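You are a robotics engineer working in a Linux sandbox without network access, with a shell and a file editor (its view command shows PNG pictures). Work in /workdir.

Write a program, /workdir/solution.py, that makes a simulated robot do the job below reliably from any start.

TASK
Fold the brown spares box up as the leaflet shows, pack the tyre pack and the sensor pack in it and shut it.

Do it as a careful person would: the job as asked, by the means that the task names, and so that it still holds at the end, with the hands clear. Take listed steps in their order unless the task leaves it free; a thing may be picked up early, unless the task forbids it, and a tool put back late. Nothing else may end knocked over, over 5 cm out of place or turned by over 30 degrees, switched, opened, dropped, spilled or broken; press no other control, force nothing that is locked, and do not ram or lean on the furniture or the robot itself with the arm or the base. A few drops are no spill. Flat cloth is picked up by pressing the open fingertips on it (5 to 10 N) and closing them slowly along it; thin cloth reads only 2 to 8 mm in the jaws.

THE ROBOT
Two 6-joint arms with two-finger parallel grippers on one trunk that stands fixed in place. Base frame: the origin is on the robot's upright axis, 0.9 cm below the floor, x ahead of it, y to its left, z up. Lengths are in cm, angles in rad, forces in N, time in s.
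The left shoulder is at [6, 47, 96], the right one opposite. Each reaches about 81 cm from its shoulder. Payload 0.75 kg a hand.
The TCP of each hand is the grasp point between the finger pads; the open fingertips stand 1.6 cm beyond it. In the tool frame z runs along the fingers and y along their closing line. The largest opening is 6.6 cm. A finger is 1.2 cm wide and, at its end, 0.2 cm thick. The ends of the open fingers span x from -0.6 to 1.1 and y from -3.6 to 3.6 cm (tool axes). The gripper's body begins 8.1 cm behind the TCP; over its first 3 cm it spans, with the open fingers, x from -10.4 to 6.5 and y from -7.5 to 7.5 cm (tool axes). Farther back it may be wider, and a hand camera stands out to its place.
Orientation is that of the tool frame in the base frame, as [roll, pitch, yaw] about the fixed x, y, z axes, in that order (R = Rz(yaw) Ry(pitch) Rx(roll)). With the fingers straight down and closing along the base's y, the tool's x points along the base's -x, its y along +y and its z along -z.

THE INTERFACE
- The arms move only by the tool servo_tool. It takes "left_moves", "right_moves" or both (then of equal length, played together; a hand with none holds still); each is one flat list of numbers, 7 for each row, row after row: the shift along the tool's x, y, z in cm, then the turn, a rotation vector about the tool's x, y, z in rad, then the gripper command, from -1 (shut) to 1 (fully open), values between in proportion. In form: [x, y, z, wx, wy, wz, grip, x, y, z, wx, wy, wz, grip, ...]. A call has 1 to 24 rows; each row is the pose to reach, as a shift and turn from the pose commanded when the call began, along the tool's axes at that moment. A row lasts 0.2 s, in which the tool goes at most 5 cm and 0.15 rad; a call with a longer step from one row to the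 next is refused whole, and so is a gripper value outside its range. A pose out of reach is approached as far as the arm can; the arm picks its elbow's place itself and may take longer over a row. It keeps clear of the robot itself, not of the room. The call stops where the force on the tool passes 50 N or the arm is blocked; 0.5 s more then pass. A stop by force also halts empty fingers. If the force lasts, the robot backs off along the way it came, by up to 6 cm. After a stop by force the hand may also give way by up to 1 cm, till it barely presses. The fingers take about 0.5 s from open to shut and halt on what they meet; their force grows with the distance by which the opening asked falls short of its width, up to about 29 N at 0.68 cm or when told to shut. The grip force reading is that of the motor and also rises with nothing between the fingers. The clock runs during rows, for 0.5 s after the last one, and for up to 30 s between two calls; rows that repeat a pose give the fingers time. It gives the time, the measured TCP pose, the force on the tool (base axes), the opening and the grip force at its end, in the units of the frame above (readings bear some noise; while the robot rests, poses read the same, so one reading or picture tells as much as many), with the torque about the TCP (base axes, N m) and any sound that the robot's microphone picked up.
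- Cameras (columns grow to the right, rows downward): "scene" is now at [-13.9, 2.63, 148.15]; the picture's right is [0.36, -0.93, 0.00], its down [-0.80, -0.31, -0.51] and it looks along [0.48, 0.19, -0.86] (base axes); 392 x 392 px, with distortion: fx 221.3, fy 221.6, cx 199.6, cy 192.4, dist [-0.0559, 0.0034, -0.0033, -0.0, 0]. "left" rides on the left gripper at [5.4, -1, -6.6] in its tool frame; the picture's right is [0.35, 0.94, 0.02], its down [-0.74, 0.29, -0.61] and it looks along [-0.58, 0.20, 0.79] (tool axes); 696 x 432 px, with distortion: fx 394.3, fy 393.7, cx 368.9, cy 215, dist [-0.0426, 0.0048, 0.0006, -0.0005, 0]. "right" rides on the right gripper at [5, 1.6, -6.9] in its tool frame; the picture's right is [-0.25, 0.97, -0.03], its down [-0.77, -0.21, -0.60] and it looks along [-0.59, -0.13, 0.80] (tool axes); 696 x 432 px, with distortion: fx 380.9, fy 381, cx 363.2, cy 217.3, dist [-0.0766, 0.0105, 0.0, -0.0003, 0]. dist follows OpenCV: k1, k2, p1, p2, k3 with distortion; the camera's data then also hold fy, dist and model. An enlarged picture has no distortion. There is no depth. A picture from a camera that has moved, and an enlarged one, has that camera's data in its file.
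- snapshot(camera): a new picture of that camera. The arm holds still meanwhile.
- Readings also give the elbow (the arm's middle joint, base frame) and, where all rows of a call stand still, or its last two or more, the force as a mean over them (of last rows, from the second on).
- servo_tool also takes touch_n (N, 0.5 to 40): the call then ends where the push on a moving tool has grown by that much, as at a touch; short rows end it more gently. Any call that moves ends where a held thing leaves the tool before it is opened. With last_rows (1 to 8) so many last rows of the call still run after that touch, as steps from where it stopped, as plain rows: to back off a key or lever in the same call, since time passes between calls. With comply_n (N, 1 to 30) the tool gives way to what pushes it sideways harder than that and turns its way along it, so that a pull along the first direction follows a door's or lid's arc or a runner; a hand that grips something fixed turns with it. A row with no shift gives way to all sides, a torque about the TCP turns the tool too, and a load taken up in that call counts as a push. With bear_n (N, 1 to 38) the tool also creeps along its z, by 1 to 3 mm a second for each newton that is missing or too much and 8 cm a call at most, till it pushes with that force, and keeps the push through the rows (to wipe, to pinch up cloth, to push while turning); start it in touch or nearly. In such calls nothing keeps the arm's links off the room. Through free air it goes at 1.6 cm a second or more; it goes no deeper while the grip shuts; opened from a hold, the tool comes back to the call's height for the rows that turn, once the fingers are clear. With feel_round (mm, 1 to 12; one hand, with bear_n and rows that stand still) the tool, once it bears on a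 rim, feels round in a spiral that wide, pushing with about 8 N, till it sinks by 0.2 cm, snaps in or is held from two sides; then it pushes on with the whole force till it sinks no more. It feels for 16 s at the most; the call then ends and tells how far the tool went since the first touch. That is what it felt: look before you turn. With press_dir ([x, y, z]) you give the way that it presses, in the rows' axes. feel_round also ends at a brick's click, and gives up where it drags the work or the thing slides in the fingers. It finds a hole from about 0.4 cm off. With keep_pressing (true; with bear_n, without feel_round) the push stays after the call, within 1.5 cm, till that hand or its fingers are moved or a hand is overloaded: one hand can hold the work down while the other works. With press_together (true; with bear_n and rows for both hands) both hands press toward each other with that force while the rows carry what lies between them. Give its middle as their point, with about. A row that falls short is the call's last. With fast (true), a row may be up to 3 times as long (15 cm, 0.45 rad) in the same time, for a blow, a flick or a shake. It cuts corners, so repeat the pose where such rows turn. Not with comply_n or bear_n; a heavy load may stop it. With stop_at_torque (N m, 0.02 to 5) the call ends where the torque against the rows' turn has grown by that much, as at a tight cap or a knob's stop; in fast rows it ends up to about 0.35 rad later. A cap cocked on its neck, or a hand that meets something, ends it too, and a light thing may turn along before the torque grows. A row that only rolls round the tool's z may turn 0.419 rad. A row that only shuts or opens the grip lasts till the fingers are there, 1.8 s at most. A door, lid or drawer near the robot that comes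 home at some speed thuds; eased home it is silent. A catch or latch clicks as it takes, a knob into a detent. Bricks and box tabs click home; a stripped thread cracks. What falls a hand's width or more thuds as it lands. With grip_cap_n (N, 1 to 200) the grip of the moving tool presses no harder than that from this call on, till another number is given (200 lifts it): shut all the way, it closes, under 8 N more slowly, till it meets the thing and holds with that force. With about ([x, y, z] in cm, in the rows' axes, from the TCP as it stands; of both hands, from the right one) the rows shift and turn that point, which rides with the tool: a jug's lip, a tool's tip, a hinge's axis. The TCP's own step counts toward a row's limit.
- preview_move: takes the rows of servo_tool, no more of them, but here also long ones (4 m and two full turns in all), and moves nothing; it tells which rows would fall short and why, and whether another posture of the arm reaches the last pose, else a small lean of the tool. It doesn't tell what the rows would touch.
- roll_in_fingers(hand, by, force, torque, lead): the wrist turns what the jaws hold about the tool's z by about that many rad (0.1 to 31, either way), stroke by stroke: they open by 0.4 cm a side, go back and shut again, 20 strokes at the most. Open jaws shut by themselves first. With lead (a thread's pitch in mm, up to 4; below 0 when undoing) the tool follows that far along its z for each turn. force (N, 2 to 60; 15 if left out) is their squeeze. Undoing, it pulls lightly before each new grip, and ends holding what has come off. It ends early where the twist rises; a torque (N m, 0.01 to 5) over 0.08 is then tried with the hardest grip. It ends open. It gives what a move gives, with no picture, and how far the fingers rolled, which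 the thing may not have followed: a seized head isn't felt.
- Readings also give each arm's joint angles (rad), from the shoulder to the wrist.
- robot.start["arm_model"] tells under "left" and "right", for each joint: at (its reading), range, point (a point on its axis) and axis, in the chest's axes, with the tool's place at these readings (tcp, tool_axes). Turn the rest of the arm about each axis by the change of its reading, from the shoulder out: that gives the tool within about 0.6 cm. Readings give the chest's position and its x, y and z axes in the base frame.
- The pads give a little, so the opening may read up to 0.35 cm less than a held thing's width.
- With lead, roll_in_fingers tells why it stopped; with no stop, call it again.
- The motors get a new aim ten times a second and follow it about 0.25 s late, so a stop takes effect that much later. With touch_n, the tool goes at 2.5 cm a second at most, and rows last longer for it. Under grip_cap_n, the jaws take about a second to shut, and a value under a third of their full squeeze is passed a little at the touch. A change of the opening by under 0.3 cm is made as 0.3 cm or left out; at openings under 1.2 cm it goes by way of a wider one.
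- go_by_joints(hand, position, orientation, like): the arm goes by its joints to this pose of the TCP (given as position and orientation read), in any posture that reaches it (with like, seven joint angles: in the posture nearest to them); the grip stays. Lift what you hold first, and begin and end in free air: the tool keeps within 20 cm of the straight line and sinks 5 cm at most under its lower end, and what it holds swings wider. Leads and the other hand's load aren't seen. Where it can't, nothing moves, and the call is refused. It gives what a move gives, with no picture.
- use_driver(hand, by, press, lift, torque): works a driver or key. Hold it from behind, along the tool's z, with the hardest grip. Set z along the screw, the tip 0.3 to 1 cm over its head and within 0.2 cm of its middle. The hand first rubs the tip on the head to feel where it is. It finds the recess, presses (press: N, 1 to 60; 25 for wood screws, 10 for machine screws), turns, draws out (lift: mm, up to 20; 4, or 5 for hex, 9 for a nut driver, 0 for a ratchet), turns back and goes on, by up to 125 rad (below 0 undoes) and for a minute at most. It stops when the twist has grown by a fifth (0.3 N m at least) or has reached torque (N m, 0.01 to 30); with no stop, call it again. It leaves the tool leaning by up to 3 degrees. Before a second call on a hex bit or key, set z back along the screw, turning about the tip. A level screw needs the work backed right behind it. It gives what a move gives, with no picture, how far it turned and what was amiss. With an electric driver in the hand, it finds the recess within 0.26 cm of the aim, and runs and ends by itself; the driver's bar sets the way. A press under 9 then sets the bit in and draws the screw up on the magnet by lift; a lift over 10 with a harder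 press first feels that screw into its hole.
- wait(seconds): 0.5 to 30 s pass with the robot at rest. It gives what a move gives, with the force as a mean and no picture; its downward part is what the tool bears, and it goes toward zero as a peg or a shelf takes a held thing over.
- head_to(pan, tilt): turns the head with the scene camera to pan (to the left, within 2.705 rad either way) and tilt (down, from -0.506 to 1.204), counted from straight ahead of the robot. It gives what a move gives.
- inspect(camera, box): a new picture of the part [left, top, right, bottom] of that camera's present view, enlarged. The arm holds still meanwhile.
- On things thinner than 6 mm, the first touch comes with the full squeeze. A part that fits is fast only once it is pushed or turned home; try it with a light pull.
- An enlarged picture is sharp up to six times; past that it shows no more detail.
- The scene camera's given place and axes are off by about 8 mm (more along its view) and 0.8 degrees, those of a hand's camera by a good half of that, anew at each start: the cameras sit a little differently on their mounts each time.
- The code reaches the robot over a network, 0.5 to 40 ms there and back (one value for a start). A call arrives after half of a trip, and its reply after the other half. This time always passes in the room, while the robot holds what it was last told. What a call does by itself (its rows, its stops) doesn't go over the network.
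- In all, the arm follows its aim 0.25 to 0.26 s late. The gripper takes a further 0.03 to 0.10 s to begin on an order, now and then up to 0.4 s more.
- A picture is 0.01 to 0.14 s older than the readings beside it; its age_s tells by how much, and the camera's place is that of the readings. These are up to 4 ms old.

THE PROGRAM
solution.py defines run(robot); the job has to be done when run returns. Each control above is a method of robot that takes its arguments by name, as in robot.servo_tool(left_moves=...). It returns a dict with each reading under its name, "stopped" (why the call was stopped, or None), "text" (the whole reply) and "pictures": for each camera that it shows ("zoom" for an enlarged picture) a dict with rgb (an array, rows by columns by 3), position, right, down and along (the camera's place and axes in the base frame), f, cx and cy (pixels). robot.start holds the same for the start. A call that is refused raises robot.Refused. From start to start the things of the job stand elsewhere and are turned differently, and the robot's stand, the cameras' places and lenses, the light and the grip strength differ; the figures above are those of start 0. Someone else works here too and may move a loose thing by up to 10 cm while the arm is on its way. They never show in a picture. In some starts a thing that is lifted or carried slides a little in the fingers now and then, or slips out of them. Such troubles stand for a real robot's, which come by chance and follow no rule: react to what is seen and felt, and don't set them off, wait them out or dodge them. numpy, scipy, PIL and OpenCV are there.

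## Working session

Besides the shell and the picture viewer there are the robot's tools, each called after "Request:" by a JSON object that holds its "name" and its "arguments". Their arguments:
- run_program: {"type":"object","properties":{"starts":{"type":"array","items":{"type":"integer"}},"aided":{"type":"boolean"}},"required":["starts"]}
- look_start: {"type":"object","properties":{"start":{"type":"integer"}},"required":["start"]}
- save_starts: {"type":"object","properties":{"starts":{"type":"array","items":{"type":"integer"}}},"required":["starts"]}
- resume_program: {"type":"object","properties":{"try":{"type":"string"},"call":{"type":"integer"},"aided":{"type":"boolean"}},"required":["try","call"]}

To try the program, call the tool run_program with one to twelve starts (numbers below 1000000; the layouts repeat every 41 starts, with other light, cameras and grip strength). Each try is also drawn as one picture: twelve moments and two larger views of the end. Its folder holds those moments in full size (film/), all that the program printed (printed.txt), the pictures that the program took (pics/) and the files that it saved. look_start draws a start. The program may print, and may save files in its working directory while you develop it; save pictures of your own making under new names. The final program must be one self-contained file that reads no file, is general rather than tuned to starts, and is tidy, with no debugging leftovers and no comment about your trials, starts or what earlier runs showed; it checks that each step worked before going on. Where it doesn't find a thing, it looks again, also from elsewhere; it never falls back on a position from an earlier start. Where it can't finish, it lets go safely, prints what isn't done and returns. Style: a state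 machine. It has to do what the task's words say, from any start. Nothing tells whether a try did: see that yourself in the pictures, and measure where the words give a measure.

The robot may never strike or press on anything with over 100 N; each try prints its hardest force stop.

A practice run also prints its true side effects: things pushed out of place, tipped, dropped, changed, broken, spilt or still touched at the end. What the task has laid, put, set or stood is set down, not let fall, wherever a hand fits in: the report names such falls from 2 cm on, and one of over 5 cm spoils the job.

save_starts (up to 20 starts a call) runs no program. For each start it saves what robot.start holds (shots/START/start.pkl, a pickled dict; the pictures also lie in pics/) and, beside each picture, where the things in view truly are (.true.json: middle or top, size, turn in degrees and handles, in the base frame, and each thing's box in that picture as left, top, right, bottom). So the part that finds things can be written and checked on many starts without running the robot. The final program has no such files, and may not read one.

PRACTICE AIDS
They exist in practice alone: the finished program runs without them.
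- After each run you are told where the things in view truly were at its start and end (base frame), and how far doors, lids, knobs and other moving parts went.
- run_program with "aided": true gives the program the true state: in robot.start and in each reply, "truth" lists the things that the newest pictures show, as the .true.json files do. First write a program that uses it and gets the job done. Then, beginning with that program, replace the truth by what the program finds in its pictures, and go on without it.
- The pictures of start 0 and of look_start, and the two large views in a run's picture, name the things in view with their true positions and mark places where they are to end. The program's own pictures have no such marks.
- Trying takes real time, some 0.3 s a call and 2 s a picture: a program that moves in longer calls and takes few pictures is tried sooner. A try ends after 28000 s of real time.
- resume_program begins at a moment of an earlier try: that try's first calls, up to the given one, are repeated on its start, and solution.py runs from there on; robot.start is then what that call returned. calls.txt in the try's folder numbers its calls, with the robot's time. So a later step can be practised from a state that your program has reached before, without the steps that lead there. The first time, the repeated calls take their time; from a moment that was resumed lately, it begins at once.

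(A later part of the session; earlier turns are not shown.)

```bash
cd /workdir && sed -n 1,330p src/h_scripts.py
```

```text
# ---------------------------------------------------------------- the hand work, in the box frame

HOVER = 10.0
UNMOVED = Check('check_box_unmoved')


def finger(point, R, opening, toward, push=(0, 0, 0)):
    """The key pose that has the finger on the `toward` side of the jaws at this point."""
    return Key(vec(*point) - np.sign(R[:, 1] @ toward) * R[:, 1] * opening / 2, R, opening, vec(*push))


def frontward(angle):
    return vec(0, -cosd(angle), sind(angle))


def backward(angle):
    return vec(0, cosd(angle), sind(angle))


def come_down(hand, key):
    """To a key pose from above, the last bit slowly; its push begins once the hand is there."""
    return [Fly(hand, key.raised_to(HOVER)),
            move(hand, key.raised_to(key.p[2] + 1.3), stride=2, still_rows=0),
            move(hand, key.opened(key.opening), key, stride=0.6)]


def go_up(hand, key):
    return [move(hand, key.opened(key.opening), key.raised_to(HOVER), stride=2)]


def hold_key(hand, across, along, tilt, force, heading=80, opening=0.0, bank=0):
    """Fingertips that press the card onto the table."""
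    R = attitude(-heading * SIDE[hand], tilt, bank)
    return Key(vec(across, along, CARD + tip_drop(R)), R, opening, -force * EZ)


def braced(hand, keys, hold, **manner):
    """A move whose level push the other hand meets, so that the card under it doesn't slide."""
    keys = list(keys)
    return Move({hand: keys, OTHER[hand]: [hold.pushing(*-0.6 * key.push[:2], hold.push[2])
                                           for key in keys]}, **manner)


def sprung_back(angle):
    """About where a fresh crease comes to rest after it was folded this far."""
    return 0.58 * (angle - 15)


def lid_scripts(angles, repeats=0, top=70, dwell=4, first_lift=28, force=6.5):
    """Raises the lid by the flap's edge, where the long lever lets a finger's friction suffice.

    With the lid raised, the jaws can get round every other panel. A slip tends to leave the flap
    a little raised, so a repeat slants the finger to scoop it up.
    """
    edge = LID_LENGTH * backward(angles['lid']) + FLAP_WIDTH * backward(angles['lid'] + angles['flap'])
    length, flat = norm(edge), bearing(edge[1:]) < 4.5
    now = sprung_back(first_lift) if flat else bearing(edge[1:])

    def at(point, lean, push=(0, 0, 0), opening=FULL_OPENING):
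        return finger(vec(0, LID_HINGE, 0) + point, attitude(0, 0, -lean), opening, EY, push)

    def beyond(gap, height, lean, push=(0, 0, 0)):
        return at((0, length + gap, height), lean, push)

    def under_edge(angle, lean):
        below = min(1.4, length * sind(angle) - 0.3)
        return at(length * backward(angle) - below * vec(0, sind(lean) / cosd(lean), 1), lean, (0, -1.5, 0.5),
                  np.interp(angle, (15, 40), (FULL_OPENING, 2.5)))

    def off_the_table(hold, lean, rolling):
        seating = [beyond(0, 0, lean, (0, -part * force, -down))
                   for part, down in ((0.4, 3), (0.8, 3), (0.6, 8), (1.2, 7), (1.2, 7))]
        arc = [at((length - 0.015 * angle) * backward(angle) + 0.05 * EZ, lean - rolling * angle,
                  -force * backward(angle)) for angle in np.linspace(0, first_lift, 15)]
        return [move('left', beyond(0.6, 1, lean), stride=2, still_rows=0),
                move('left', beyond(0.5, 0.05, lean), beyond(0.5, 0.05, lean, (0, 0, -10)), stride=0.3),
                braced('left', seating, hold, on_surface=True, still_rows=0),
                braced('left', [*arc, beyond(1, 10, lean - 9)], hold, stride=1, still_rows=0)]

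    for tilt, scoop in itertools.product((30, 40), (36, 28, 20) if repeats % 2 else (0,)):
        hold, lean, steep = hold_key('right', 0, 11.3, tilt, 20, 90), max(scoop, 9), max(scoop, 20)
        yield [*come_down('right', hold),
               Fly('left', beyond(0.6, HOVER, lean) if flat else beyond(1.5, HOVER + 3, steep)), UNMOVED,
               *(off_the_table(hold, lean, 0 if scoop else 0.8) if flat else ()),
               move('left', beyond(1, 8, steep), beyond(1, max(length * sind(now) - 2, 0.4), steep),
                    *(under_edge(angle, steep) for angle in np.linspace(now - 2, top, 12)), dwell=dwell),
               move('left', *(under_edge(angle, steep) for angle in np.linspace(top, sprung_back(top), 4)),
                    beyond(2, HOVER, steep), beyond(2, HOVER + 7, 9), stride=2),
               *go_up('right', hold)]


def on_lid(wall, lid, reach, inside=0.0):
    """A point `reach` along the lid and `inside` off its middle, for the back wall's and lid's angles."""
    return (vec(0, HALF_BASE, CARD / 2) + WALL_HEIGHT * backward(wall)
            + reach * backward(wall + lid) + inside * backward(wall + lid + 90))


def jaws_on(hand, point, angle, opening=0.0, back=0.0, skew=0):
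    """Jaws round a panel that rises by the angle toward the hand's end of the blank, clear of the table."""
    p = point + back * vec(0, SIDE[hand] * cosd(angle), sind(angle))
    p[2] = max(p[2], 0.6 + 0.42 * opening)
    slope = max(angle, 47 + 1.7 * opening - 4.8 * p[2])
    return Key(p, attitude(0, skew, SIDE[hand] * (slope - 90)), opening)


def go_round(hand, point, angle, depth, skew=0):
    """Brings the open jaws over a raised panel's edge, to a point that lies `depth` within it."""
    outside = jaws_on(hand, point, angle, 4.5, depth + 2, skew)
    above = outside.raised_to(max(outside.p[2] + 2, HOVER))
    return [Fly(hand, above), move(hand, above, above, outside, jaws_on(hand, point, angle, 4.5, 0, skew))]


def on_lid_end(pitch, skew, opening=0.0, back=0.0):
    return jaws_on('left', on_lid(0, pitch, LID_LENGTH - 2), pitch, opening, back, skew)


def take_lid(lid, pitch, skew):
    return [*go_round('left', on_lid(0, lid, LID_LENGTH - 2), lid, FLAP_WIDTH + 2, skew),
            move('left', on_lid_end(pitch, skew, 1.3), on_lid_end(pitch, skew), still_rows=3)]


def leave_lid(pitch, skew):
    return [move('left', *[on_lid_end(pitch, skew, 4)] * 3, on_lid_end(pitch, skew, 4, FLAP_WIDTH + 5))]


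def tipping_script(hold, lid, pivot, axis, top, pitch=27, skew=0, force=0):
    """Breaks the crease of a panel that the right hand holds flat: the left turns the rest, by the lid."""
    def tipped(angle):
        return on_lid_end(pitch, skew).placed(Frame.hinged(pivot + CARD / 2 * EZ, axis, angle))

    eased = sprung_back(top) + 8
    return [*come_down('right', hold), UNMOVED, *take_lid(lid, pitch, skew),
            move('left', *(tipped(part * top).pushing(0, 0, -part * force) for part in np.linspace(0, 1, 12)),
                 dwell=4),
            move('left', *map(tipped, np.linspace(top, eased, 4))), *go_up('right', hold),
            move('left', *map(tipped, np.linspace(eased, 0, 6)), still_rows=0), *leave_lid(pitch, skew)]


def side_lift_scripts(side, angles):
    s = ACROSS[side]
    for skew, heading, tilt in itertools.product((0, 18 * s), (90, 75, 105), (30, 42)):
        hold = hold_key('right', 11.4 * s, -4, tilt, 18, heading, bank=10 * s)
        yield tipping_script(hold, angles['lid'], HALF_BASE * s * EX, s * EY, 63, skew=skew, force=5)


def front_lift_scripts(angles):
    for pitch in (27, 20):
        yield tipping_script(hold_key('right', 0, -11.7, 35, 18, 90), angles['lid'], -HALF_BASE * EY, EX,
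                             45, pitch)


def press_lid(hand, hold, lid):
    """The steps that press the raised lid flat, and those that let it up again."""
    arc = [replace(hold.opened(hold.opening), p=Frame.hinged(LID_HINGE * EY, EX, angle)(hold.p))
           for angle in np.linspace(lid + 20, 0, 5)]
    return ([Fly(hand, arc[0].raised_to(HOVER)), UNMOVED, move(hand, *arc, hold)],
            [move(hand, *arc[::-1], arc[0].raised_to(HOVER))])


def crease_moves(hand, hold, s, hinge, along, twist, tilt, width, now, top, dwell):
    """Folds a raised panel over a crease that runs along v, with the pad of the outer finger."""
    h = SIDE[hand]
    R = attitude(-h * (90 - s * twist), tilt, -s * h * (5 + twist / 4))

    def at(out, up, inward=0.0, lift=0.0):
        return finger((s * (hinge + out), along, up + tip_drop(R)), R, FULL_OPENING, s * EX,
                      (-s * inward, 0, lift))

    def on_face(angle, push):
        out, up = vec(cosd(angle), sind(angle)) * (width if angle < 90 else width - 1.35)
        up = max(0.25 + up - 0.15 * cosd(angle) - 1.35 * (angle < 90), 0.35)
        return at(out + 0.15 * sind(angle), up, push * sind(max(angle, 90)), push * cosd(max(angle, 60)))

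    def beside(angle):
        return at(width * cosd(angle) + 2.2, max(width * sind(angle) - 1.35, 0.4))

    rest = sprung_back(top)
    return [Fly(hand, beside(now).raised_to(HOVER + 3)),
            move(hand, beside(now).raised_to(HOVER), beside(now)),
            braced(hand, (on_face(angle, np.interp(angle, (20, 40, 125, 135), (6, 3.5, 3.5, 6.5)))
                          for angle in (now, *np.linspace(now, top, 20))), hold, dwell=dwell),
            move(hand, *(on_face(angle, 2) for angle in np.linspace(top, rest, 5)),
                 beside(rest), beside(rest).raised_to(HOVER))]


def side_scripts(side, angles, top=152, dwell=12):
    s = ACROSS[side]
    for twist, tilt, hand in itertools.product((0, 12, 24), (33, 42), ('right', 'left')):
        hold = hold_key(OTHER[hand], -4 * s, -1.5 * SIDE[hand], 32, 21, 90)
        yield [*come_down(OTHER[hand], hold), UNMOVED,
               *crease_moves(hand, hold, s, HALF_BASE, 2.5 * SIDE[hand], twist, tilt, SIDE_HEIGHT,
                             angles[f'{side} side'], top, dwell),
               *go_up(OTHER[hand], hold)]


def wing_lift_scripts(side, angles, top=65):
    """For a wing that has stayed flat: the left jaws take it by its faces and turn it up."""
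    s, lid = ACROSS[side], angles['lid']

    def on_wing(pitch):
        return on_lid(0, pitch, LID_LENGTH - 4) + s * (HALF_LID + 2.4) * EX

    def turned(pitch, angle, opening=0.0, back=0.0):
        return jaws_on('left', on_wing(pitch), pitch, opening, back).placed(
            Frame.hinged(on_lid(0, pitch, 0) + s * HALF_LID * EX, -s * backward(pitch), angle))

    for pitch in (36, 44, 30):
        yield held_by_front([
            *go_round('left', on_wing(lid), lid, 3),
            move('left', turned(pitch, 0, 4.5), turned(pitch, 0, 1.3), turned(pitch, 0), still_rows=3),
            move('left', *(turned(pitch, angle) for angle in np.linspace(0, top, 12)), dwell=4),
            move('left', *[turned(pitch, top / 2, 3)] * 3, turned(pitch, top / 2, 3, 12))])


def wing_scripts(side, angles, top=158, dwell=8):
    s = ACROSS[side]
    for twist, (tilt, hold_tilt) in itertools.product((0, 12, 24), ((32, 31), (24, 40))):
        hold = hold_key('right', -4 * s, 17, hold_tilt, 22)
        down, up = press_lid('right', hold, angles['lid'])
        yield [*down, *crease_moves('left', hold, s, HALF_LID, 22, twist, tilt, WING_WIDTH,
                                    angles[f'{side} wing'], top, dwell), *up]


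def led_by_flap(angles, way, dwell, way_back, pull=7):
    """The left jaws clamp the flap by its faces and lead it through angles of back wall, lid and flap.

    They pull along the lid, so that the back wall rises rather than the lid's softer crease folds.
    """
    def on_flap(wall, lid, flap):
        return on_lid(wall, lid, LID_LENGTH) + 1.2 * backward(wall + lid + flap), wall + lid + flap

    def clamping(station, opening=0.0, back=0.0):
        return jaws_on('left', *on_flap(*station), opening, back)

    def leading(*stations):
        return [clamping(station).pushing(*pull * backward(station[:2].sum()))
                for a, b in zip(stations, stations[1:]) for station in np.linspace(a, b, 7)[1:]]

    now, rest = [angles[name] for name in ('back wall', 'lid', 'flap')], way_back[-1]
    return [*go_round('left', *on_flap(*now), FLAP_WIDTH - 1),
            move('left', clamping(now, 2.5), clamping(now, 1.3), clamping(now), still_rows=3),
            move('left', *leading(now, *way), dwell=dwell),
            move('left', *leading(way[-1], *way_back), clamping(rest), clamping(rest),
                 *[clamping(rest, 3.5)] * 3, clamping(rest, 3.5, 6))]


def back_lift_scripts(angles, dwell=12):
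    hold, flap = hold_key('right', 0, 1, 0, 20, 0, bank=15), angles['flap']
    for top in (72, 65):
        yield [*come_down('right', hold), UNMOVED,
               *led_by_flap(angles, [(top, 22, flap / 4)], dwell, [(sprung_back(top), 26, 0.7 * flap)]),
               *go_up('right', hold)]


def flap_scripts(angles, top=114, dwell=0.5):
    rest = sprung_back(top)
    yield held_by_front(led_by_flap(angles, [(18, 8, angles['flap'] + 40), (18, 8, top)], dwell,
                                    [(20, 12, rest + 20), (22, 20, rest)]))


def ear_scripts(side, end, angles, top=150, dwell=8):
    """A finger swings an ear in, round the standing side's end.

    It leans so that its tip always leads: a push higher up would tip the side and jam the ear.
    """
    s, e, side_angle = ACROSS[side], ALONG[end], angles[f'{side} side']
    hand = 'left' if end == 'back' else 'right'
    inward = vec(-s * sind(side_angle), 0, cosd(side_angle))
    hinge = vec(s * (HALF_BASE + cosd(side_angle)), e * EAR_HINGE, 0.2 + sind(side_angle))
    start = min(angles[f'{side} {end} ear'], 75) - 12
    for twist, (tilt, hold_tilt, hold_along) in itertools.product((0, 12, 24), ((35, 34, 2.7), (41, 41, 1))):
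        def at(angle, gap, opening, force=0.0):
            behind = sind(angle) * e * EY - cosd(angle) * inward
            lead = np.interp(angle, (50, 100, 125, 150), (8 + twist / 4, 0, -12, -27))
            return finger(hinge + 5 * (cosd(angle) * e * EY + sind(angle) * inward) + gap * behind,
                          attitude(-e * (90 - s * twist), tilt, -s * e * lead), opening, s * EX,
                          -force * behind)

        hold, first = hold_key(OTHER[hand], 0, -hold_along * e, hold_tilt, 15), at(start, 0.8, 5)
        moves = [Fly(hand, first.raised_to(HOVER)), UNMOVED,
                 move(hand, first.raised_to(8), first.raised_to(7), first, still_rows=0),
                 move(hand, *(at(angle, 0.4, np.interp(angle, (60, 90, 105, 125), (5, 2.5, 2.5, 0)), 1.2)
                              for angle in np.linspace(start, top, 16)), dwell=dwell),
                 move(hand, *(at(angle, 0.8, 0) for angle in np.linspace(top - 10, 60, 6)),
                      at(60, 1, 0).raised_to(HOVER))]
        if end == 'back' and angles['front wall'] > 60:
            yield held_by_front(moves)
        else:
            yield [*come_down(OTHER[hand], hold), *moves, *go_up(OTHER[hand], hold)]


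def on_front(wall, top_crease, inner_crease, reach, gap=0.0):
    """A point on the inner wall, `gap` off its outer face, for these angles of the front's creases."""
    inner = wall + top_crease + inner_crease
    return (vec(0, -HALF_BASE, CARD / 2) + WALL_HEIGHT * frontward(wall)
            + WALL_TOP * frontward(wall + top_crease) + reach * frontward(inner)
            + gap * frontward(inner - 90))


def on_front_wall(wall, reach, gap=0.0):
    return vec(0, -HALF_BASE, CARD / 2) + reach * frontward(wall) + gap * frontward(wall - 90)


def front_finger(point, push=(0, 0, 0), lean=8, opening=FULL_OPENING):
    """Jaws that close along v, with the finger nearer the front at this point."""
    return finger(point, attitude(0, 0, lean), opening, -EY, push)


def spanning(front, back, push=(0, 0, 0)):
    """Jaws that close along v, with a fingertip at each of two points."""
    span = vec(*back) - front
    return front_finger(front, push, bearing(span[1:]), norm(span))


def front_scripts(angles, wall_top=68, top=106):
    """Clamps the inner wall and the narrow wall top in the jaws, and breaks the two creases below them.

    The first hold stays well short of the wall top's crease. Bent square and pressed on the table,
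    the front wall then stops the fingertips just at it, for the second hold.
    """
    def on_top(wall, fold, short=0.45):
        return on_front_wall(wall, WALL_HEIGHT) + short * frontward(wall + fold), wall + fold

    def first(wall, fold, opening=0.0):
        return jaws_on('right', *on_top(wall, fold), opening)

    def second(wall, fold, opening=0.0, short=0.25):
        return Key(on_top(wall, fold, short)[0], attitude(0, 0, 90 - wall - fold), opening)

    def bending(clamp, *stations):
```

```bash
cd /workdir && sed -n 330,609p src/h_scripts.py
```

```text
    def bending(clamp, *stations):
        return [clamp(wall, fold).pushing(*np.interp(fold - wall, (20, 80), (0, -9)) * frontward(wall + 30))
                for a, b in zip(stations, stations[1:]) for wall, fold in np.linspace(a, b, 7)[1:]]

    now, rest = angles['wall top'] + angles['inner wall'], (32, 66)
    seating = [second(0, 90, opening).pushing(0, 0, -2) for opening in (0, 1.3, 1.3, 1.3, 1.3, 0)]
    for tilt in (25, 35):
        hold = hold_key('left', 0, 11.5, tilt, 20, 90, 5)
        yield [*come_down('left', hold), UNMOVED,
               *go_round('right', *on_top(angles['front wall'], now), INNER_WALL + 1),
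               move('right', *(first(42, now, opening) for opening in (3, 1.3, 0)), still_rows=3),
               braced('right', bending(first, (42, now), (45, 40), (2, 88)), hold),
               braced('right', seating, hold, still_rows=4),
               braced('right', bending(second, (0, 90), (10, top)), hold, dwell=4),
               braced('right', bending(second, (10, top), (wall_top, 60), rest), hold),
               move('right', *[second(*rest, 3)] * 3, second(*rest, 3, 9)),
               *go_up('left', hold)]


def roll_scripts(angles, worn=False):
    """Stands the front wall up with one finger and rolls the inner wall over with the other.

    A fresh crease needs all the leverage; a worn one would let so low a fingertip under the wall's edge.
    """
    def wedge(point, lean, push=(0, 0, 0)):
        return front_finger(point, push, lean, 0)

    def raising(angle, lean, opening, reach):
        return front_finger(on_front_wall(angle, reach, 0.25), 4 * frontward(angle + 90), lean, opening)

    def rolling(angle, along, push, reach=2.8):
        top_crease = min(0.9 * angle, 88)
        return spanning((0, along, 2.7), on_front(87, top_crease, angle - top_crease, reach, 0.2),
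                        (0, *push))

    def closing(front, back, push=(0, 0, 0)):
        return spanning(vec(0, *front) + rise * EZ, vec(0, *back) + rise * EZ, (1 - rise) * vec(*push))

    rise = 0.9 * worn
    keys = [rolling(75, -9.1, (3, -0.5)), rolling(103, -9.1, (2, -2)), rolling(50, -9.05, (4, 0)),
            rolling(75, -9.1, (3, -0.5)), rolling(90, -9.1, (3, -1.5)),
            rolling(105, -9.1, (2, -2), 3), rolling(120, -9.2, (1.5, -2.5), 3.2),
            closing((-9.2, 2.5 - 0.7 * rise), (-5.2 - 0.3 * rise, 2.7 - 0.7 * rise), (0, 1, -3)),
            closing((-9.3, 1.6), (-5.9 - 0.5 * rise, 1.3 + 0.3 * rise), (0, 1, -4)),
            closing((-9.2, 1.4), (-6.8 - 0.2 * rise, 1.2), (0, 0, -2)),
            closing((-9.1, 1.3), (-7.6, 1.2)), wedge((0, -8.3, 1.2 + rise), -3)]
    moves = [
        Fly('right', wedge((0, -20, HOVER), 42)), UNMOVED,
        move('right', wedge((0, -19, 8), 42), wedge((0, -17, 2), 42)),
        move('right', wedge((0, -16, 0.9), 42), wedge((0, -13.8, 0.8), 42, (0, 1, 1))),
        move('right', *(wedge(on_front_wall(angle, 5.05 - 0.03 * angle), 39.5 + 0.22 * angle,
                              3 * frontward(angle + 90)) for angle in range(16, 67, 10))),
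        move('right', *(raising(66, 54, opening, 3) for opening in range(1, 6))),
        move('right', raising(76, 54, 5, 2.8), raising(85, 52, 5, 2.6)),
        *(move('right', key) for key in keys)]
    for tilt in (40, 44):
        hold = hold_key('left', 0, 2.3, tilt, 22)
        yield [*come_down('left', hold), *moves, *locking(1.3 + rise), *go_up('left', hold)]


def astride_front(height, opening, tilt=0):
    return Key(vec(0, -8.3, height), attitude(0, tilt), opening)


def locking(height):
    """Pinches the rolled wall and lets go while pushing down, which seats the tabs in their slots.

    The push at letting go is too light to throw the fingertips onto the base.
    """
    steps = [Check('note_wall_worn')]
    for grip, height in ((FULL_GRIP, height), (14, max(height, 1.8)), (FULL_GRIP, height)):
        pinch, loose = astride_front(height, 0), astride_front(height + 0.2, 1.8)
        hard, light = pinch.pushing(0, 0, -20), pinch.pushing(0, 0, -12.5 * (height - 0.4))
        step = partial(move, 'right', grip=grip, unless_clicked=True)
        steps += [step(pinch, still_rows=5),
                  step(*[hard] * 4, light, light, replace(light, opening=1.3), still_rows=3), step(loose)]
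    return [*steps, move('right', loose, astride_front(2.8, 3), astride_front(7, 3),
                         front_finger((0, -15, HOVER), opening=3), stride=2)]


def lock_scripts(angles, repeats=1):
    """Presses the rolled wall's top flat and its tabs home; every other try pinches it at a tab."""
    if repeats % 2 == 0:
        for heading in (90, -90, 50):
            on_top = Key(vec(0, -8.05, WALL_HEIGHT + CARD), attitude(heading, 0), 0, -24 * EZ)
            fly, *down = come_down('right', on_top)
            yield [fly, UNMOVED, *down, move('right', on_top, still_rows=3), *go_up('right', on_top)]
    else:
        for slot in SLOTS:
            yield placed([Fly('right', astride_front(HOVER, 5)), UNMOVED,
                          move('right', astride_front(HOVER, 5), astride_front(1.5, 5)),
                          move('right', *(astride_front(0.6, opening) for opening in range(5, -1, -1)),
                               stride=0.4, still_rows=3, dwell=5),
                          move('right', *[astride_front(0.6, 2.2)] * 2, astride_front(1.3, 2.2)),
                          *locking(1.3)], Frame(slot[0] * EX, BASE.R))


def take_front(height, tilt=0):
    return [Fly('right', astride_front(HOVER, 3.5, tilt)), UNMOVED,
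            move('right', astride_front(HOVER, 3.5, tilt), astride_front(height, 3.5, tilt)),
            move('right', astride_front(height, 0, tilt), still_rows=3), Check('check_wall_held')]


def leave_front(key):
    return [move('right', key, *[key.opened(3)] * 3, key.opened(3).raised_to(HOVER), stride=2)]


def held_by_front(moves):
    hold = astride_front(2, 0)
    return [*take_front(2), move('right', hold.pushing(0, 3, -10)), *moves, *leave_front(hold)]


def from_behind(point, tilt, opening=0.0):
    return Key(vec(*point), attitude(-90, tilt), opening)


def back_wall_scripts(angles, dwell=25):
    """Reaches under the lid, slides down it and stands the back wall upright, to crease it."""
    way_in = [from_behind((0, 36, 20), 45), from_behind((0, 33, 11), 70), from_behind((0, 24, 8.3), 85)]
    yield held_by_front([
        Fly('left', way_in[0]), move('left', *way_in, stride=2, swing=7),
        move('left', from_behind((0, 18, 8), 85), from_behind((0, 12.5, 4.4), 68),
             from_behind((0, 8.7, 4.4), 65), dwell=dwell),
        move('left', from_behind((0, 12.5, 4.6), 68), *way_in[::-1], stride=2, swing=7)])


def shut_scripts(angles):
    """One hand brings the lid over; the other, astride the flap's crease, tucks the flap in."""
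    def pushing_lid(wall, lid, reach, tilt):
        return from_behind(on_lid(wall, lid, reach, -0.35), tilt)

    def on_top(lid):
        return on_lid(90, lid, 12.8, -0.15)

    def tucking(lid, flap, push=(0, 0, 0), above=0.0):
        on_flap = (on_lid(90, lid, LID_LENGTH) + 2.7 * backward(90 + lid + flap)
                   + 0.15 * backward(lid + flap))
        return spanning(on_flap + above * EZ, on_top(lid) + above * EZ, push)

    def from_front(along, height, tilt, opening, heading=90):
        return Key(vec(0, along, height), attitude(heading, tilt), opening)

    back_stop = from_behind((0, 9, 4.3), 65, 6)
    home = spanning((0, -10.2, 5.7), on_top(89.5), (0, 0, -3))
    yield [
        Fly('right', from_front(-14, HOVER, 45, 0)), Fly('left', from_behind((0, 30, 18), 45)), UNMOVED,
        move('right', from_front(-11, 4.3, 65, 6), from_front(-9, 4.3, 65, 6), stride=2.5, swing=7),
        move('left', from_behind((0, 26, 10), 70), from_behind((0, 17, 8.3), 76), stride=2, swing=7),
        move('left', pushing_lid(50, 25, 4.5, 76), pushing_lid(70, 35, 4, 74), pushing_lid(90, 48, 4, 68),
             pushing_lid(90, 56, 4, 64), pushing_lid(90, 62, 6, 62), stride=1),
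        move('right', from_front(-13, 5, 60, 5.6), from_front(-14, 16, 25, 5.6, 60),
             tucking(60, 55, above=3.5), stride=2.5, swing=7),
        move('right', tucking(60, 55), tucking(65, 55), tucking(69, 55, (0, 0, -1))),
        move('left', from_behind((0, 4, 11), 65), from_behind((0, 12, 10), 65, 5),
             from_behind((0, 11, 4.3), 65, 6), back_stop),
        Move({'right': [tucking(69, 70, (0, 1, -1)), tucking(69, 85, (0, 1, -1)),
                        tucking(69, 104, (0, 2.5, -1))], 'left': [back_stop.pushing(0, -2, 0)]}),
        *(move('right', tucking(lid, 103, (0, 2.5, -1))) for lid in (73, 76, 78.5)),
        move('right', spanning((0, -9.3, 6.6), on_top(79.5), (0, 0, -2)),
             spanning((0, -10, 6.3), on_top(85), (0, 0, -3)), home, dwell=5),
        move('left', from_behind((0, 13, 5), 65, 6), from_behind((0, 16, HOVER), 55, 6)),
        *go_up('right', home)]


# ---------------------------------------------------------------- moving things, in the base frame

PACK_GRIP = 6
PACK_SEATS = {'tyre pack': Frame.level(-2.5, 0, CARD, 90), 'sensor pack': Frame.level(3.3, 0, CARD, 90)}
OVER_CARD, OVER_WALLS = 0.7, 6.8
TOWS = list(itertools.product(('right', 'left'), SLOTS))
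TRAILING_LENGTH = 40.0
TOWING_MISS = 15.0
STRUT_LIMIT = 0.014


def reach_to(hand, points):
    return norm((points - shoulder(hand))[..., :2])


def way_between(start, end, count):
    change = start.change_to(end)
    return [start.nudged(part * change) for part in np.linspace(0, 1, count)]


def dragging_script(hand, press, places):
    keys = [press.placed(place) for place in places]
    travel = keys[-1].p - keys[0].p
    push = press.push + 0.6 * norm(press.push) * travel / max(norm(travel), 2)
    return [*placed(come_down(hand, press), places[0]), UNMOVED,
            *(move(hand, key.pushing(*push), stride=0.5, swing=2, on_surface=True) for key in keys),
            *placed(go_up(hand, press), places[-1])]


def base_slide_scripts(box, goal, force=10):
    """The open fingertips of one hand press on the base and take the blank along."""
    along = 0 if any(box.angles[f'{side} back ear'] > 20 for side in ACROSS) else 6
    for hand, heading, tilt in itertools.product(('right', 'left'), (80, 100, 55), (15, 30, 42)):
        yield dragging_script(hand, hold_key(hand, 0, along, tilt, force, heading, FULL_OPENING),
                              way_between(box.place, goal, 6))


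def towing_miss(start, goal, tow):
    """By how many degrees a blank that trails after a hand in a slot would miss the goal's turn.

    The way must not lead steeply away from the shoulder: the arm would act as a strut and jam on the table.
    """
    hand, slot = tow
    ends, travel = np.array([start(slot), goal(slot)]), goal(slot) - start(slot)
    reaches = reach_to(hand, ends)
    strutting = (ends - shoulder(hand)) @ travel > STRUT_LIMIT * norm(travel) * reaches ** 2
    slant = np.radians(bearing(travel) - bearing(start(slot) - start(BLANK_MIDDLE)))
    if strutting.any() or reaches.max() > 69 or ends[:, 0].min() < 25 or abs(slant) > 1.2:
        return 180
    swing = slant - 2 * np.arctan(np.tan(slant / 2) * np.exp(-norm(travel) / TRAILING_LENGTH))
    return abs(start.yaw + np.degrees(swing) - goal.yaw)


def towing_scripts(box, goal, force=4.5):
    """A fingertip's corner catches in a slot and tows the blank, however slippery the finger is."""
    miss = partial(towing_miss, box.place, goal)
    for hand, slot in sorted((tow for tow in TOWS if miss(tow) < TOWING_MISS), key=miss)[:1]:
        travel = box.place.local(goal(slot)) - slot
        run_up = Frame(-0.7 * travel / max(abs(travel[1]), norm(travel) / 2, 0.1), BASE.R)
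        places = way_between(box.place @ run_up, goal @ run_up.inverse(), 6)
        for heading, tilt in ((25, 24), (50, 24), (50, 34), (75, 24), (75, 34), (60, 43)):
            R = attitude(-SIDE[hand] * heading, tilt, -6)
            hook = finger(slot - 0.45 * R[:, 0], R, FULL_OPENING, -EZ, -force * EZ)
            yield dragging_script(hand, hook, places)


def lid_slide_scripts(box, goal):
    """The left jaws take the raised lid by its faces and lead the blank."""
    for pitch, skew in itertools.product((32, 24), (0, 18, -18)):
        hold = on_lid_end(pitch, skew)
        yield [UNMOVED, *placed(take_lid(box.angles['lid'], pitch, skew), box.place),
               move('left', *map(hold.placed, way_between(box.place, goal, 6)), stride=0.8, swing=1.5),
               *placed(leave_lid(pitch, skew), goal)]


def tray_slide_scripts(box, goal):
    for tilt in (0, 15, -15):
        hold = astride_front(3, 0, tilt)
        yield [*placed(take_front(3, tilt), box.place),
               move('right', *map(hold.placed, way_between(box.place, goal, 6)), stride=1, swing=2),
               *placed(leave_front(hold), goal)]


def pack_push_scripts(pack, spot):
    """Two fingertips push a pack along the table."""
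    way = Frame(pack.place.p, turn(EZ, bearing(spot - pack.place.p)))
    start, end = way.local(pack.corners())[:, 0].min() - 1.8, way.local(spot)[0] - 3.5
    for aside, hand, tilt, heading in itertools.product(
            (0, 30, -30, 55, -55), ('right', 'left'), (10, 28, 45), (0, 180)):
        first, last = (Key(vec(reach, 0, 1), attitude(heading + aside, tilt), 3.2) for reach in (start, end))
        yield placed([*come_down(hand, first), move(hand, last, stride=1),
                      *go_up(hand, replace(last, p=last.p - EX))], way)


def carrying_scripts(pack, seat, lift):
    """Takes a pack across its width, carries it this high and sets it down on a seat."""
    holds = [(tilt, 0) for tilt in (22, 10, 0, 32)]
    if lift < OVER_WALLS:
        holds += [(40, 0), (-45, 0), (45, pack.size[0] / 2 - 2)]
    for laid, (tilt, short), taken in itertools.product((0, 180), holds, (0, 180)):
        def over(place, heading, height, opening=0.0):
            return Key(vec(-short * cosd(heading), 0, 0.55 + height), attitude(heading, tilt),
                       opening).placed(place)

        start, end = partial(over, pack.place, taken), partial(over, seat, laid)
        loose, holding = pack.size[1] + 1.1, dict(grip=PACK_GRIP, carrying=True)
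        yield [Fly('right', start(HOVER)), move('right', start(4, FULL_OPENING), stride=2),
               Check('check_pack_unmoved'), move('right', start(0, FULL_OPENING), stride=1),
               move('right', start(0), still_rows=7, grip=PACK_GRIP), Check('check_pack_held'),
               move('right', start(min(lift, 1.5)), stride=1, **holding),
               move('right', *(start(lift).toward(end(lift), part) for part in np.linspace(0, 1, 5)),
                    stride=3, swing=8, **holding),
               move('right', end(0), **holding),
               move('right', *[end(0, loose)] * 3, end(HOVER, loose), stride=2)]
```

```bash
cd /workdir && cat dev/wt.py; python3 dev/wt.py 157; python3 dev/wt.py 156
```

```text
import pickle,glob,sys
for f in sorted(glob.glob('/tmp/data/%s*.pkl'%sys.argv[1])):
    L=pickle.load(open(f,'rb')); last=None; o=[]
    for e in L:
        n='brown spares box wall top'
        if n in e['seen']:
            a=e['T'][n]['now']
            if a>70 and (last is None or abs(a-last)>1): o.append('%s:%s=%.0f'%(e['note'][1] if len(e['note'])>1 else '',e['note'][0][:5],a)); last=a
    print(f[-16:-4],' | '.join(o))
157_start170 roll:see_b=76 | lock:see_b=90 | lid:see_b=88
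157_start171 roll:see_b=76 | lock:see_b=89 | lid:see_b=88 | far wing:see_b=86 | back wall:see_b=85
157_start173 roll:see_b=80 | lock:see_b=90 | near back ear:see_b=89 | flap:check=73 | back wall:check=75
157_start175 roll:see_b=81 | lock:see_b=90 | near back ear:see_b=89 | back wall:see_b=87
157_start178 roll:see_b=81 | lock:see_b=91 | near wing:see_b=89 | lid:see_b=87 | flap:see_b=86
157_start188 roll:see_b=81 | lock:see_b=90 | back wall:see_b=89
157_start189 roll:see_b=80 | lock:see_b=90 | flap:see_b=88
157_start190 roll:see_b=79 | lock:see_b=90 | near wing:see_b=89
157_start191 roll:see_b=79 | lock:see_b=90 | near back ear:see_b=88 | shut:check=87
157_start218 roll:see_b=80 | lock:see_b=90 | back wall:see_b=89
156_start165 lock:see_b=77 | lock:see_b=90 | flap:see_b=88
156_start166 roll:see_b=80 | flap:see_b=82
156_start167 roll:see_b=80 | flap:see_b=81
156_start168 roll:see_b=77 | lock:see_b=90 | back wall lift:check=89 | shut:check=87
156_start177 roll:see_b=81
156_start179 roll:see_b=76 | lock:see_b=90 | near wing:see_b=88 | back wall:see_b=87
156_start181 roll:see_b=81 | flap:see_b=83
156_start183 roll:see_b=79 | lock:see_b=90 | far wing:see_b=89 | back wall:see_b=87
156_start184 roll:see_b=79 | lock:see_b=90 | near back ear:see_b=89 | flap:check=88
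156_start185 roll:see_b=80 | flap:see_b=82
```

```bash
cd /workdir && dev/mk && python3 dev/lint.py; awk 'length>110' solution.py; wc -l solution.py; grep -n "truth\|open(\|DEV\|pickle" solution.py; sed -n 1,125p solution.py
```

```text
unused arg roll_scripts angles
unused arg lock_scripts angles
unused arg back_wall_scripts angles
unused arg shut_scripts angles
2502 lines; >110: [] 110
['# How far each soft joint gives: per N m of weight, per N m of push, and to its own friction.', "# Outer corners of the gripper's body and the wrist, in tool axes from the fingertips.", '# Glare bleaches the card, so what is very bright counts as warm, too.', "# Summed over an area, this gives the drop in warmth across the area's outline.", '# -- what is known', '# -- states', '# -- parts of the states', '# -- checks within scripts']
2501 solution.py
"""Folds a roll-end card box from its flat blank, packs two packs in it and shuts it.

Lengths are in cm and forces in N. Joint angles are in radians, all other angles in degrees.
The box frame has its origin on the table under the middle of the box's base: u runs from
the near side to the far side, v from the front wall to the lid, and z up.
"""
import itertools
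import re
from collections import Counter
from contextlib import suppress
from dataclasses import dataclass, field, replace
from functools import partial

import cv2
import numpy as np
from scipy.optimize import least_squares
from scipy.spatial import ConvexHull
from scipy.spatial.transform import Rotation


class Trouble(Exception):
    """A step did not go as planned; the job looks again and goes on from what it sees."""


class GiveUp(Exception):
    """The job cannot be finished."""


# ---------------------------------------------------------------- geometry

EX, EY, EZ = np.eye(3)


def vec(*values):
    return np.array(values, float)


def sind(angle):
    return np.sin(np.radians(angle))


def cosd(angle):
    return np.cos(np.radians(angle))


def norm(vectors):
    return np.linalg.norm(vectors, axis=-1)


def bearing(vector):
    return np.degrees(np.arctan2(vector[1], vector[0]))


def rotation(rotvec):
    return Rotation.from_rotvec(rotvec).as_matrix()


def rotvec(matrix):
    return Rotation.from_matrix(matrix).as_rotvec()


def about(axis, radians):
    """Rotation matrices about one unit axis, for an angle or an array of angles."""
    skew = np.cross(np.eye(3), axis)
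    radians = np.asarray(radians, float)[..., None, None]
    return np.eye(3) + np.sin(radians) * skew + (1 - np.cos(radians)) * (skew @ skew)


def turn(axis, degrees):
    return about(axis, np.radians(degrees))


@dataclass(frozen=True)
class Frame:
    """A rigid placement. Calling it takes points from the frame to the frame's parent."""
    p: np.ndarray
    R: np.ndarray

    @staticmethod
    def level(x, y, z, yaw):
        return Frame(vec(x, y, z), turn(EZ, yaw))

    @staticmethod
    def hinged(pivot, axis, angle):
        R = turn(axis, angle)
        return Frame(pivot - R @ pivot, R)

    @property
    def yaw(self):
        return bearing(self.R[:, 0])

    def __call__(self, points):
        return np.asarray(points, float) @ self.R.T + self.p

    def __matmul__(self, other):
        return Frame(self(other.p), self.R @ other.R)

    def local(self, points):
        return (np.asarray(points, float) - self.p) @ self.R

    def inverse(self):
        return Frame(-self.p @ self.R, self.R.T)

    def nudged(self, change):
        """Shifted by change[:3] and turned by change[3:], both in its own axes."""
        return self @ Frame(change[:3], rotation(np.radians(change[3:])))

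    def change_to(self, other):
        return np.r_[self.local(other.p), np.degrees(rotvec(self.R.T @ other.R))]

    def distance(self, other, lever=20):
        """How far a point at `lever` from the origin lies apart in the two frames, at most."""
        change = self.change_to(other)
        return norm(change[:3]) + lever * np.radians(norm(change[3:]))


BASE = Frame(np.zeros(3), np.eye(3))


# ---------------------------------------------------------------- the arms

SIDE = {'left': 1, 'right': -1}
OTHER = {'left': 'right', 'right': 'left'}
JOINT_LOW = vec(-3.054, -1.815, 0.035, -3.054, -1.832, -3.054)
JOINT_HIGH = vec(3.054, 1.221, 3.106, 3.054, 2.199, 3.054)
```

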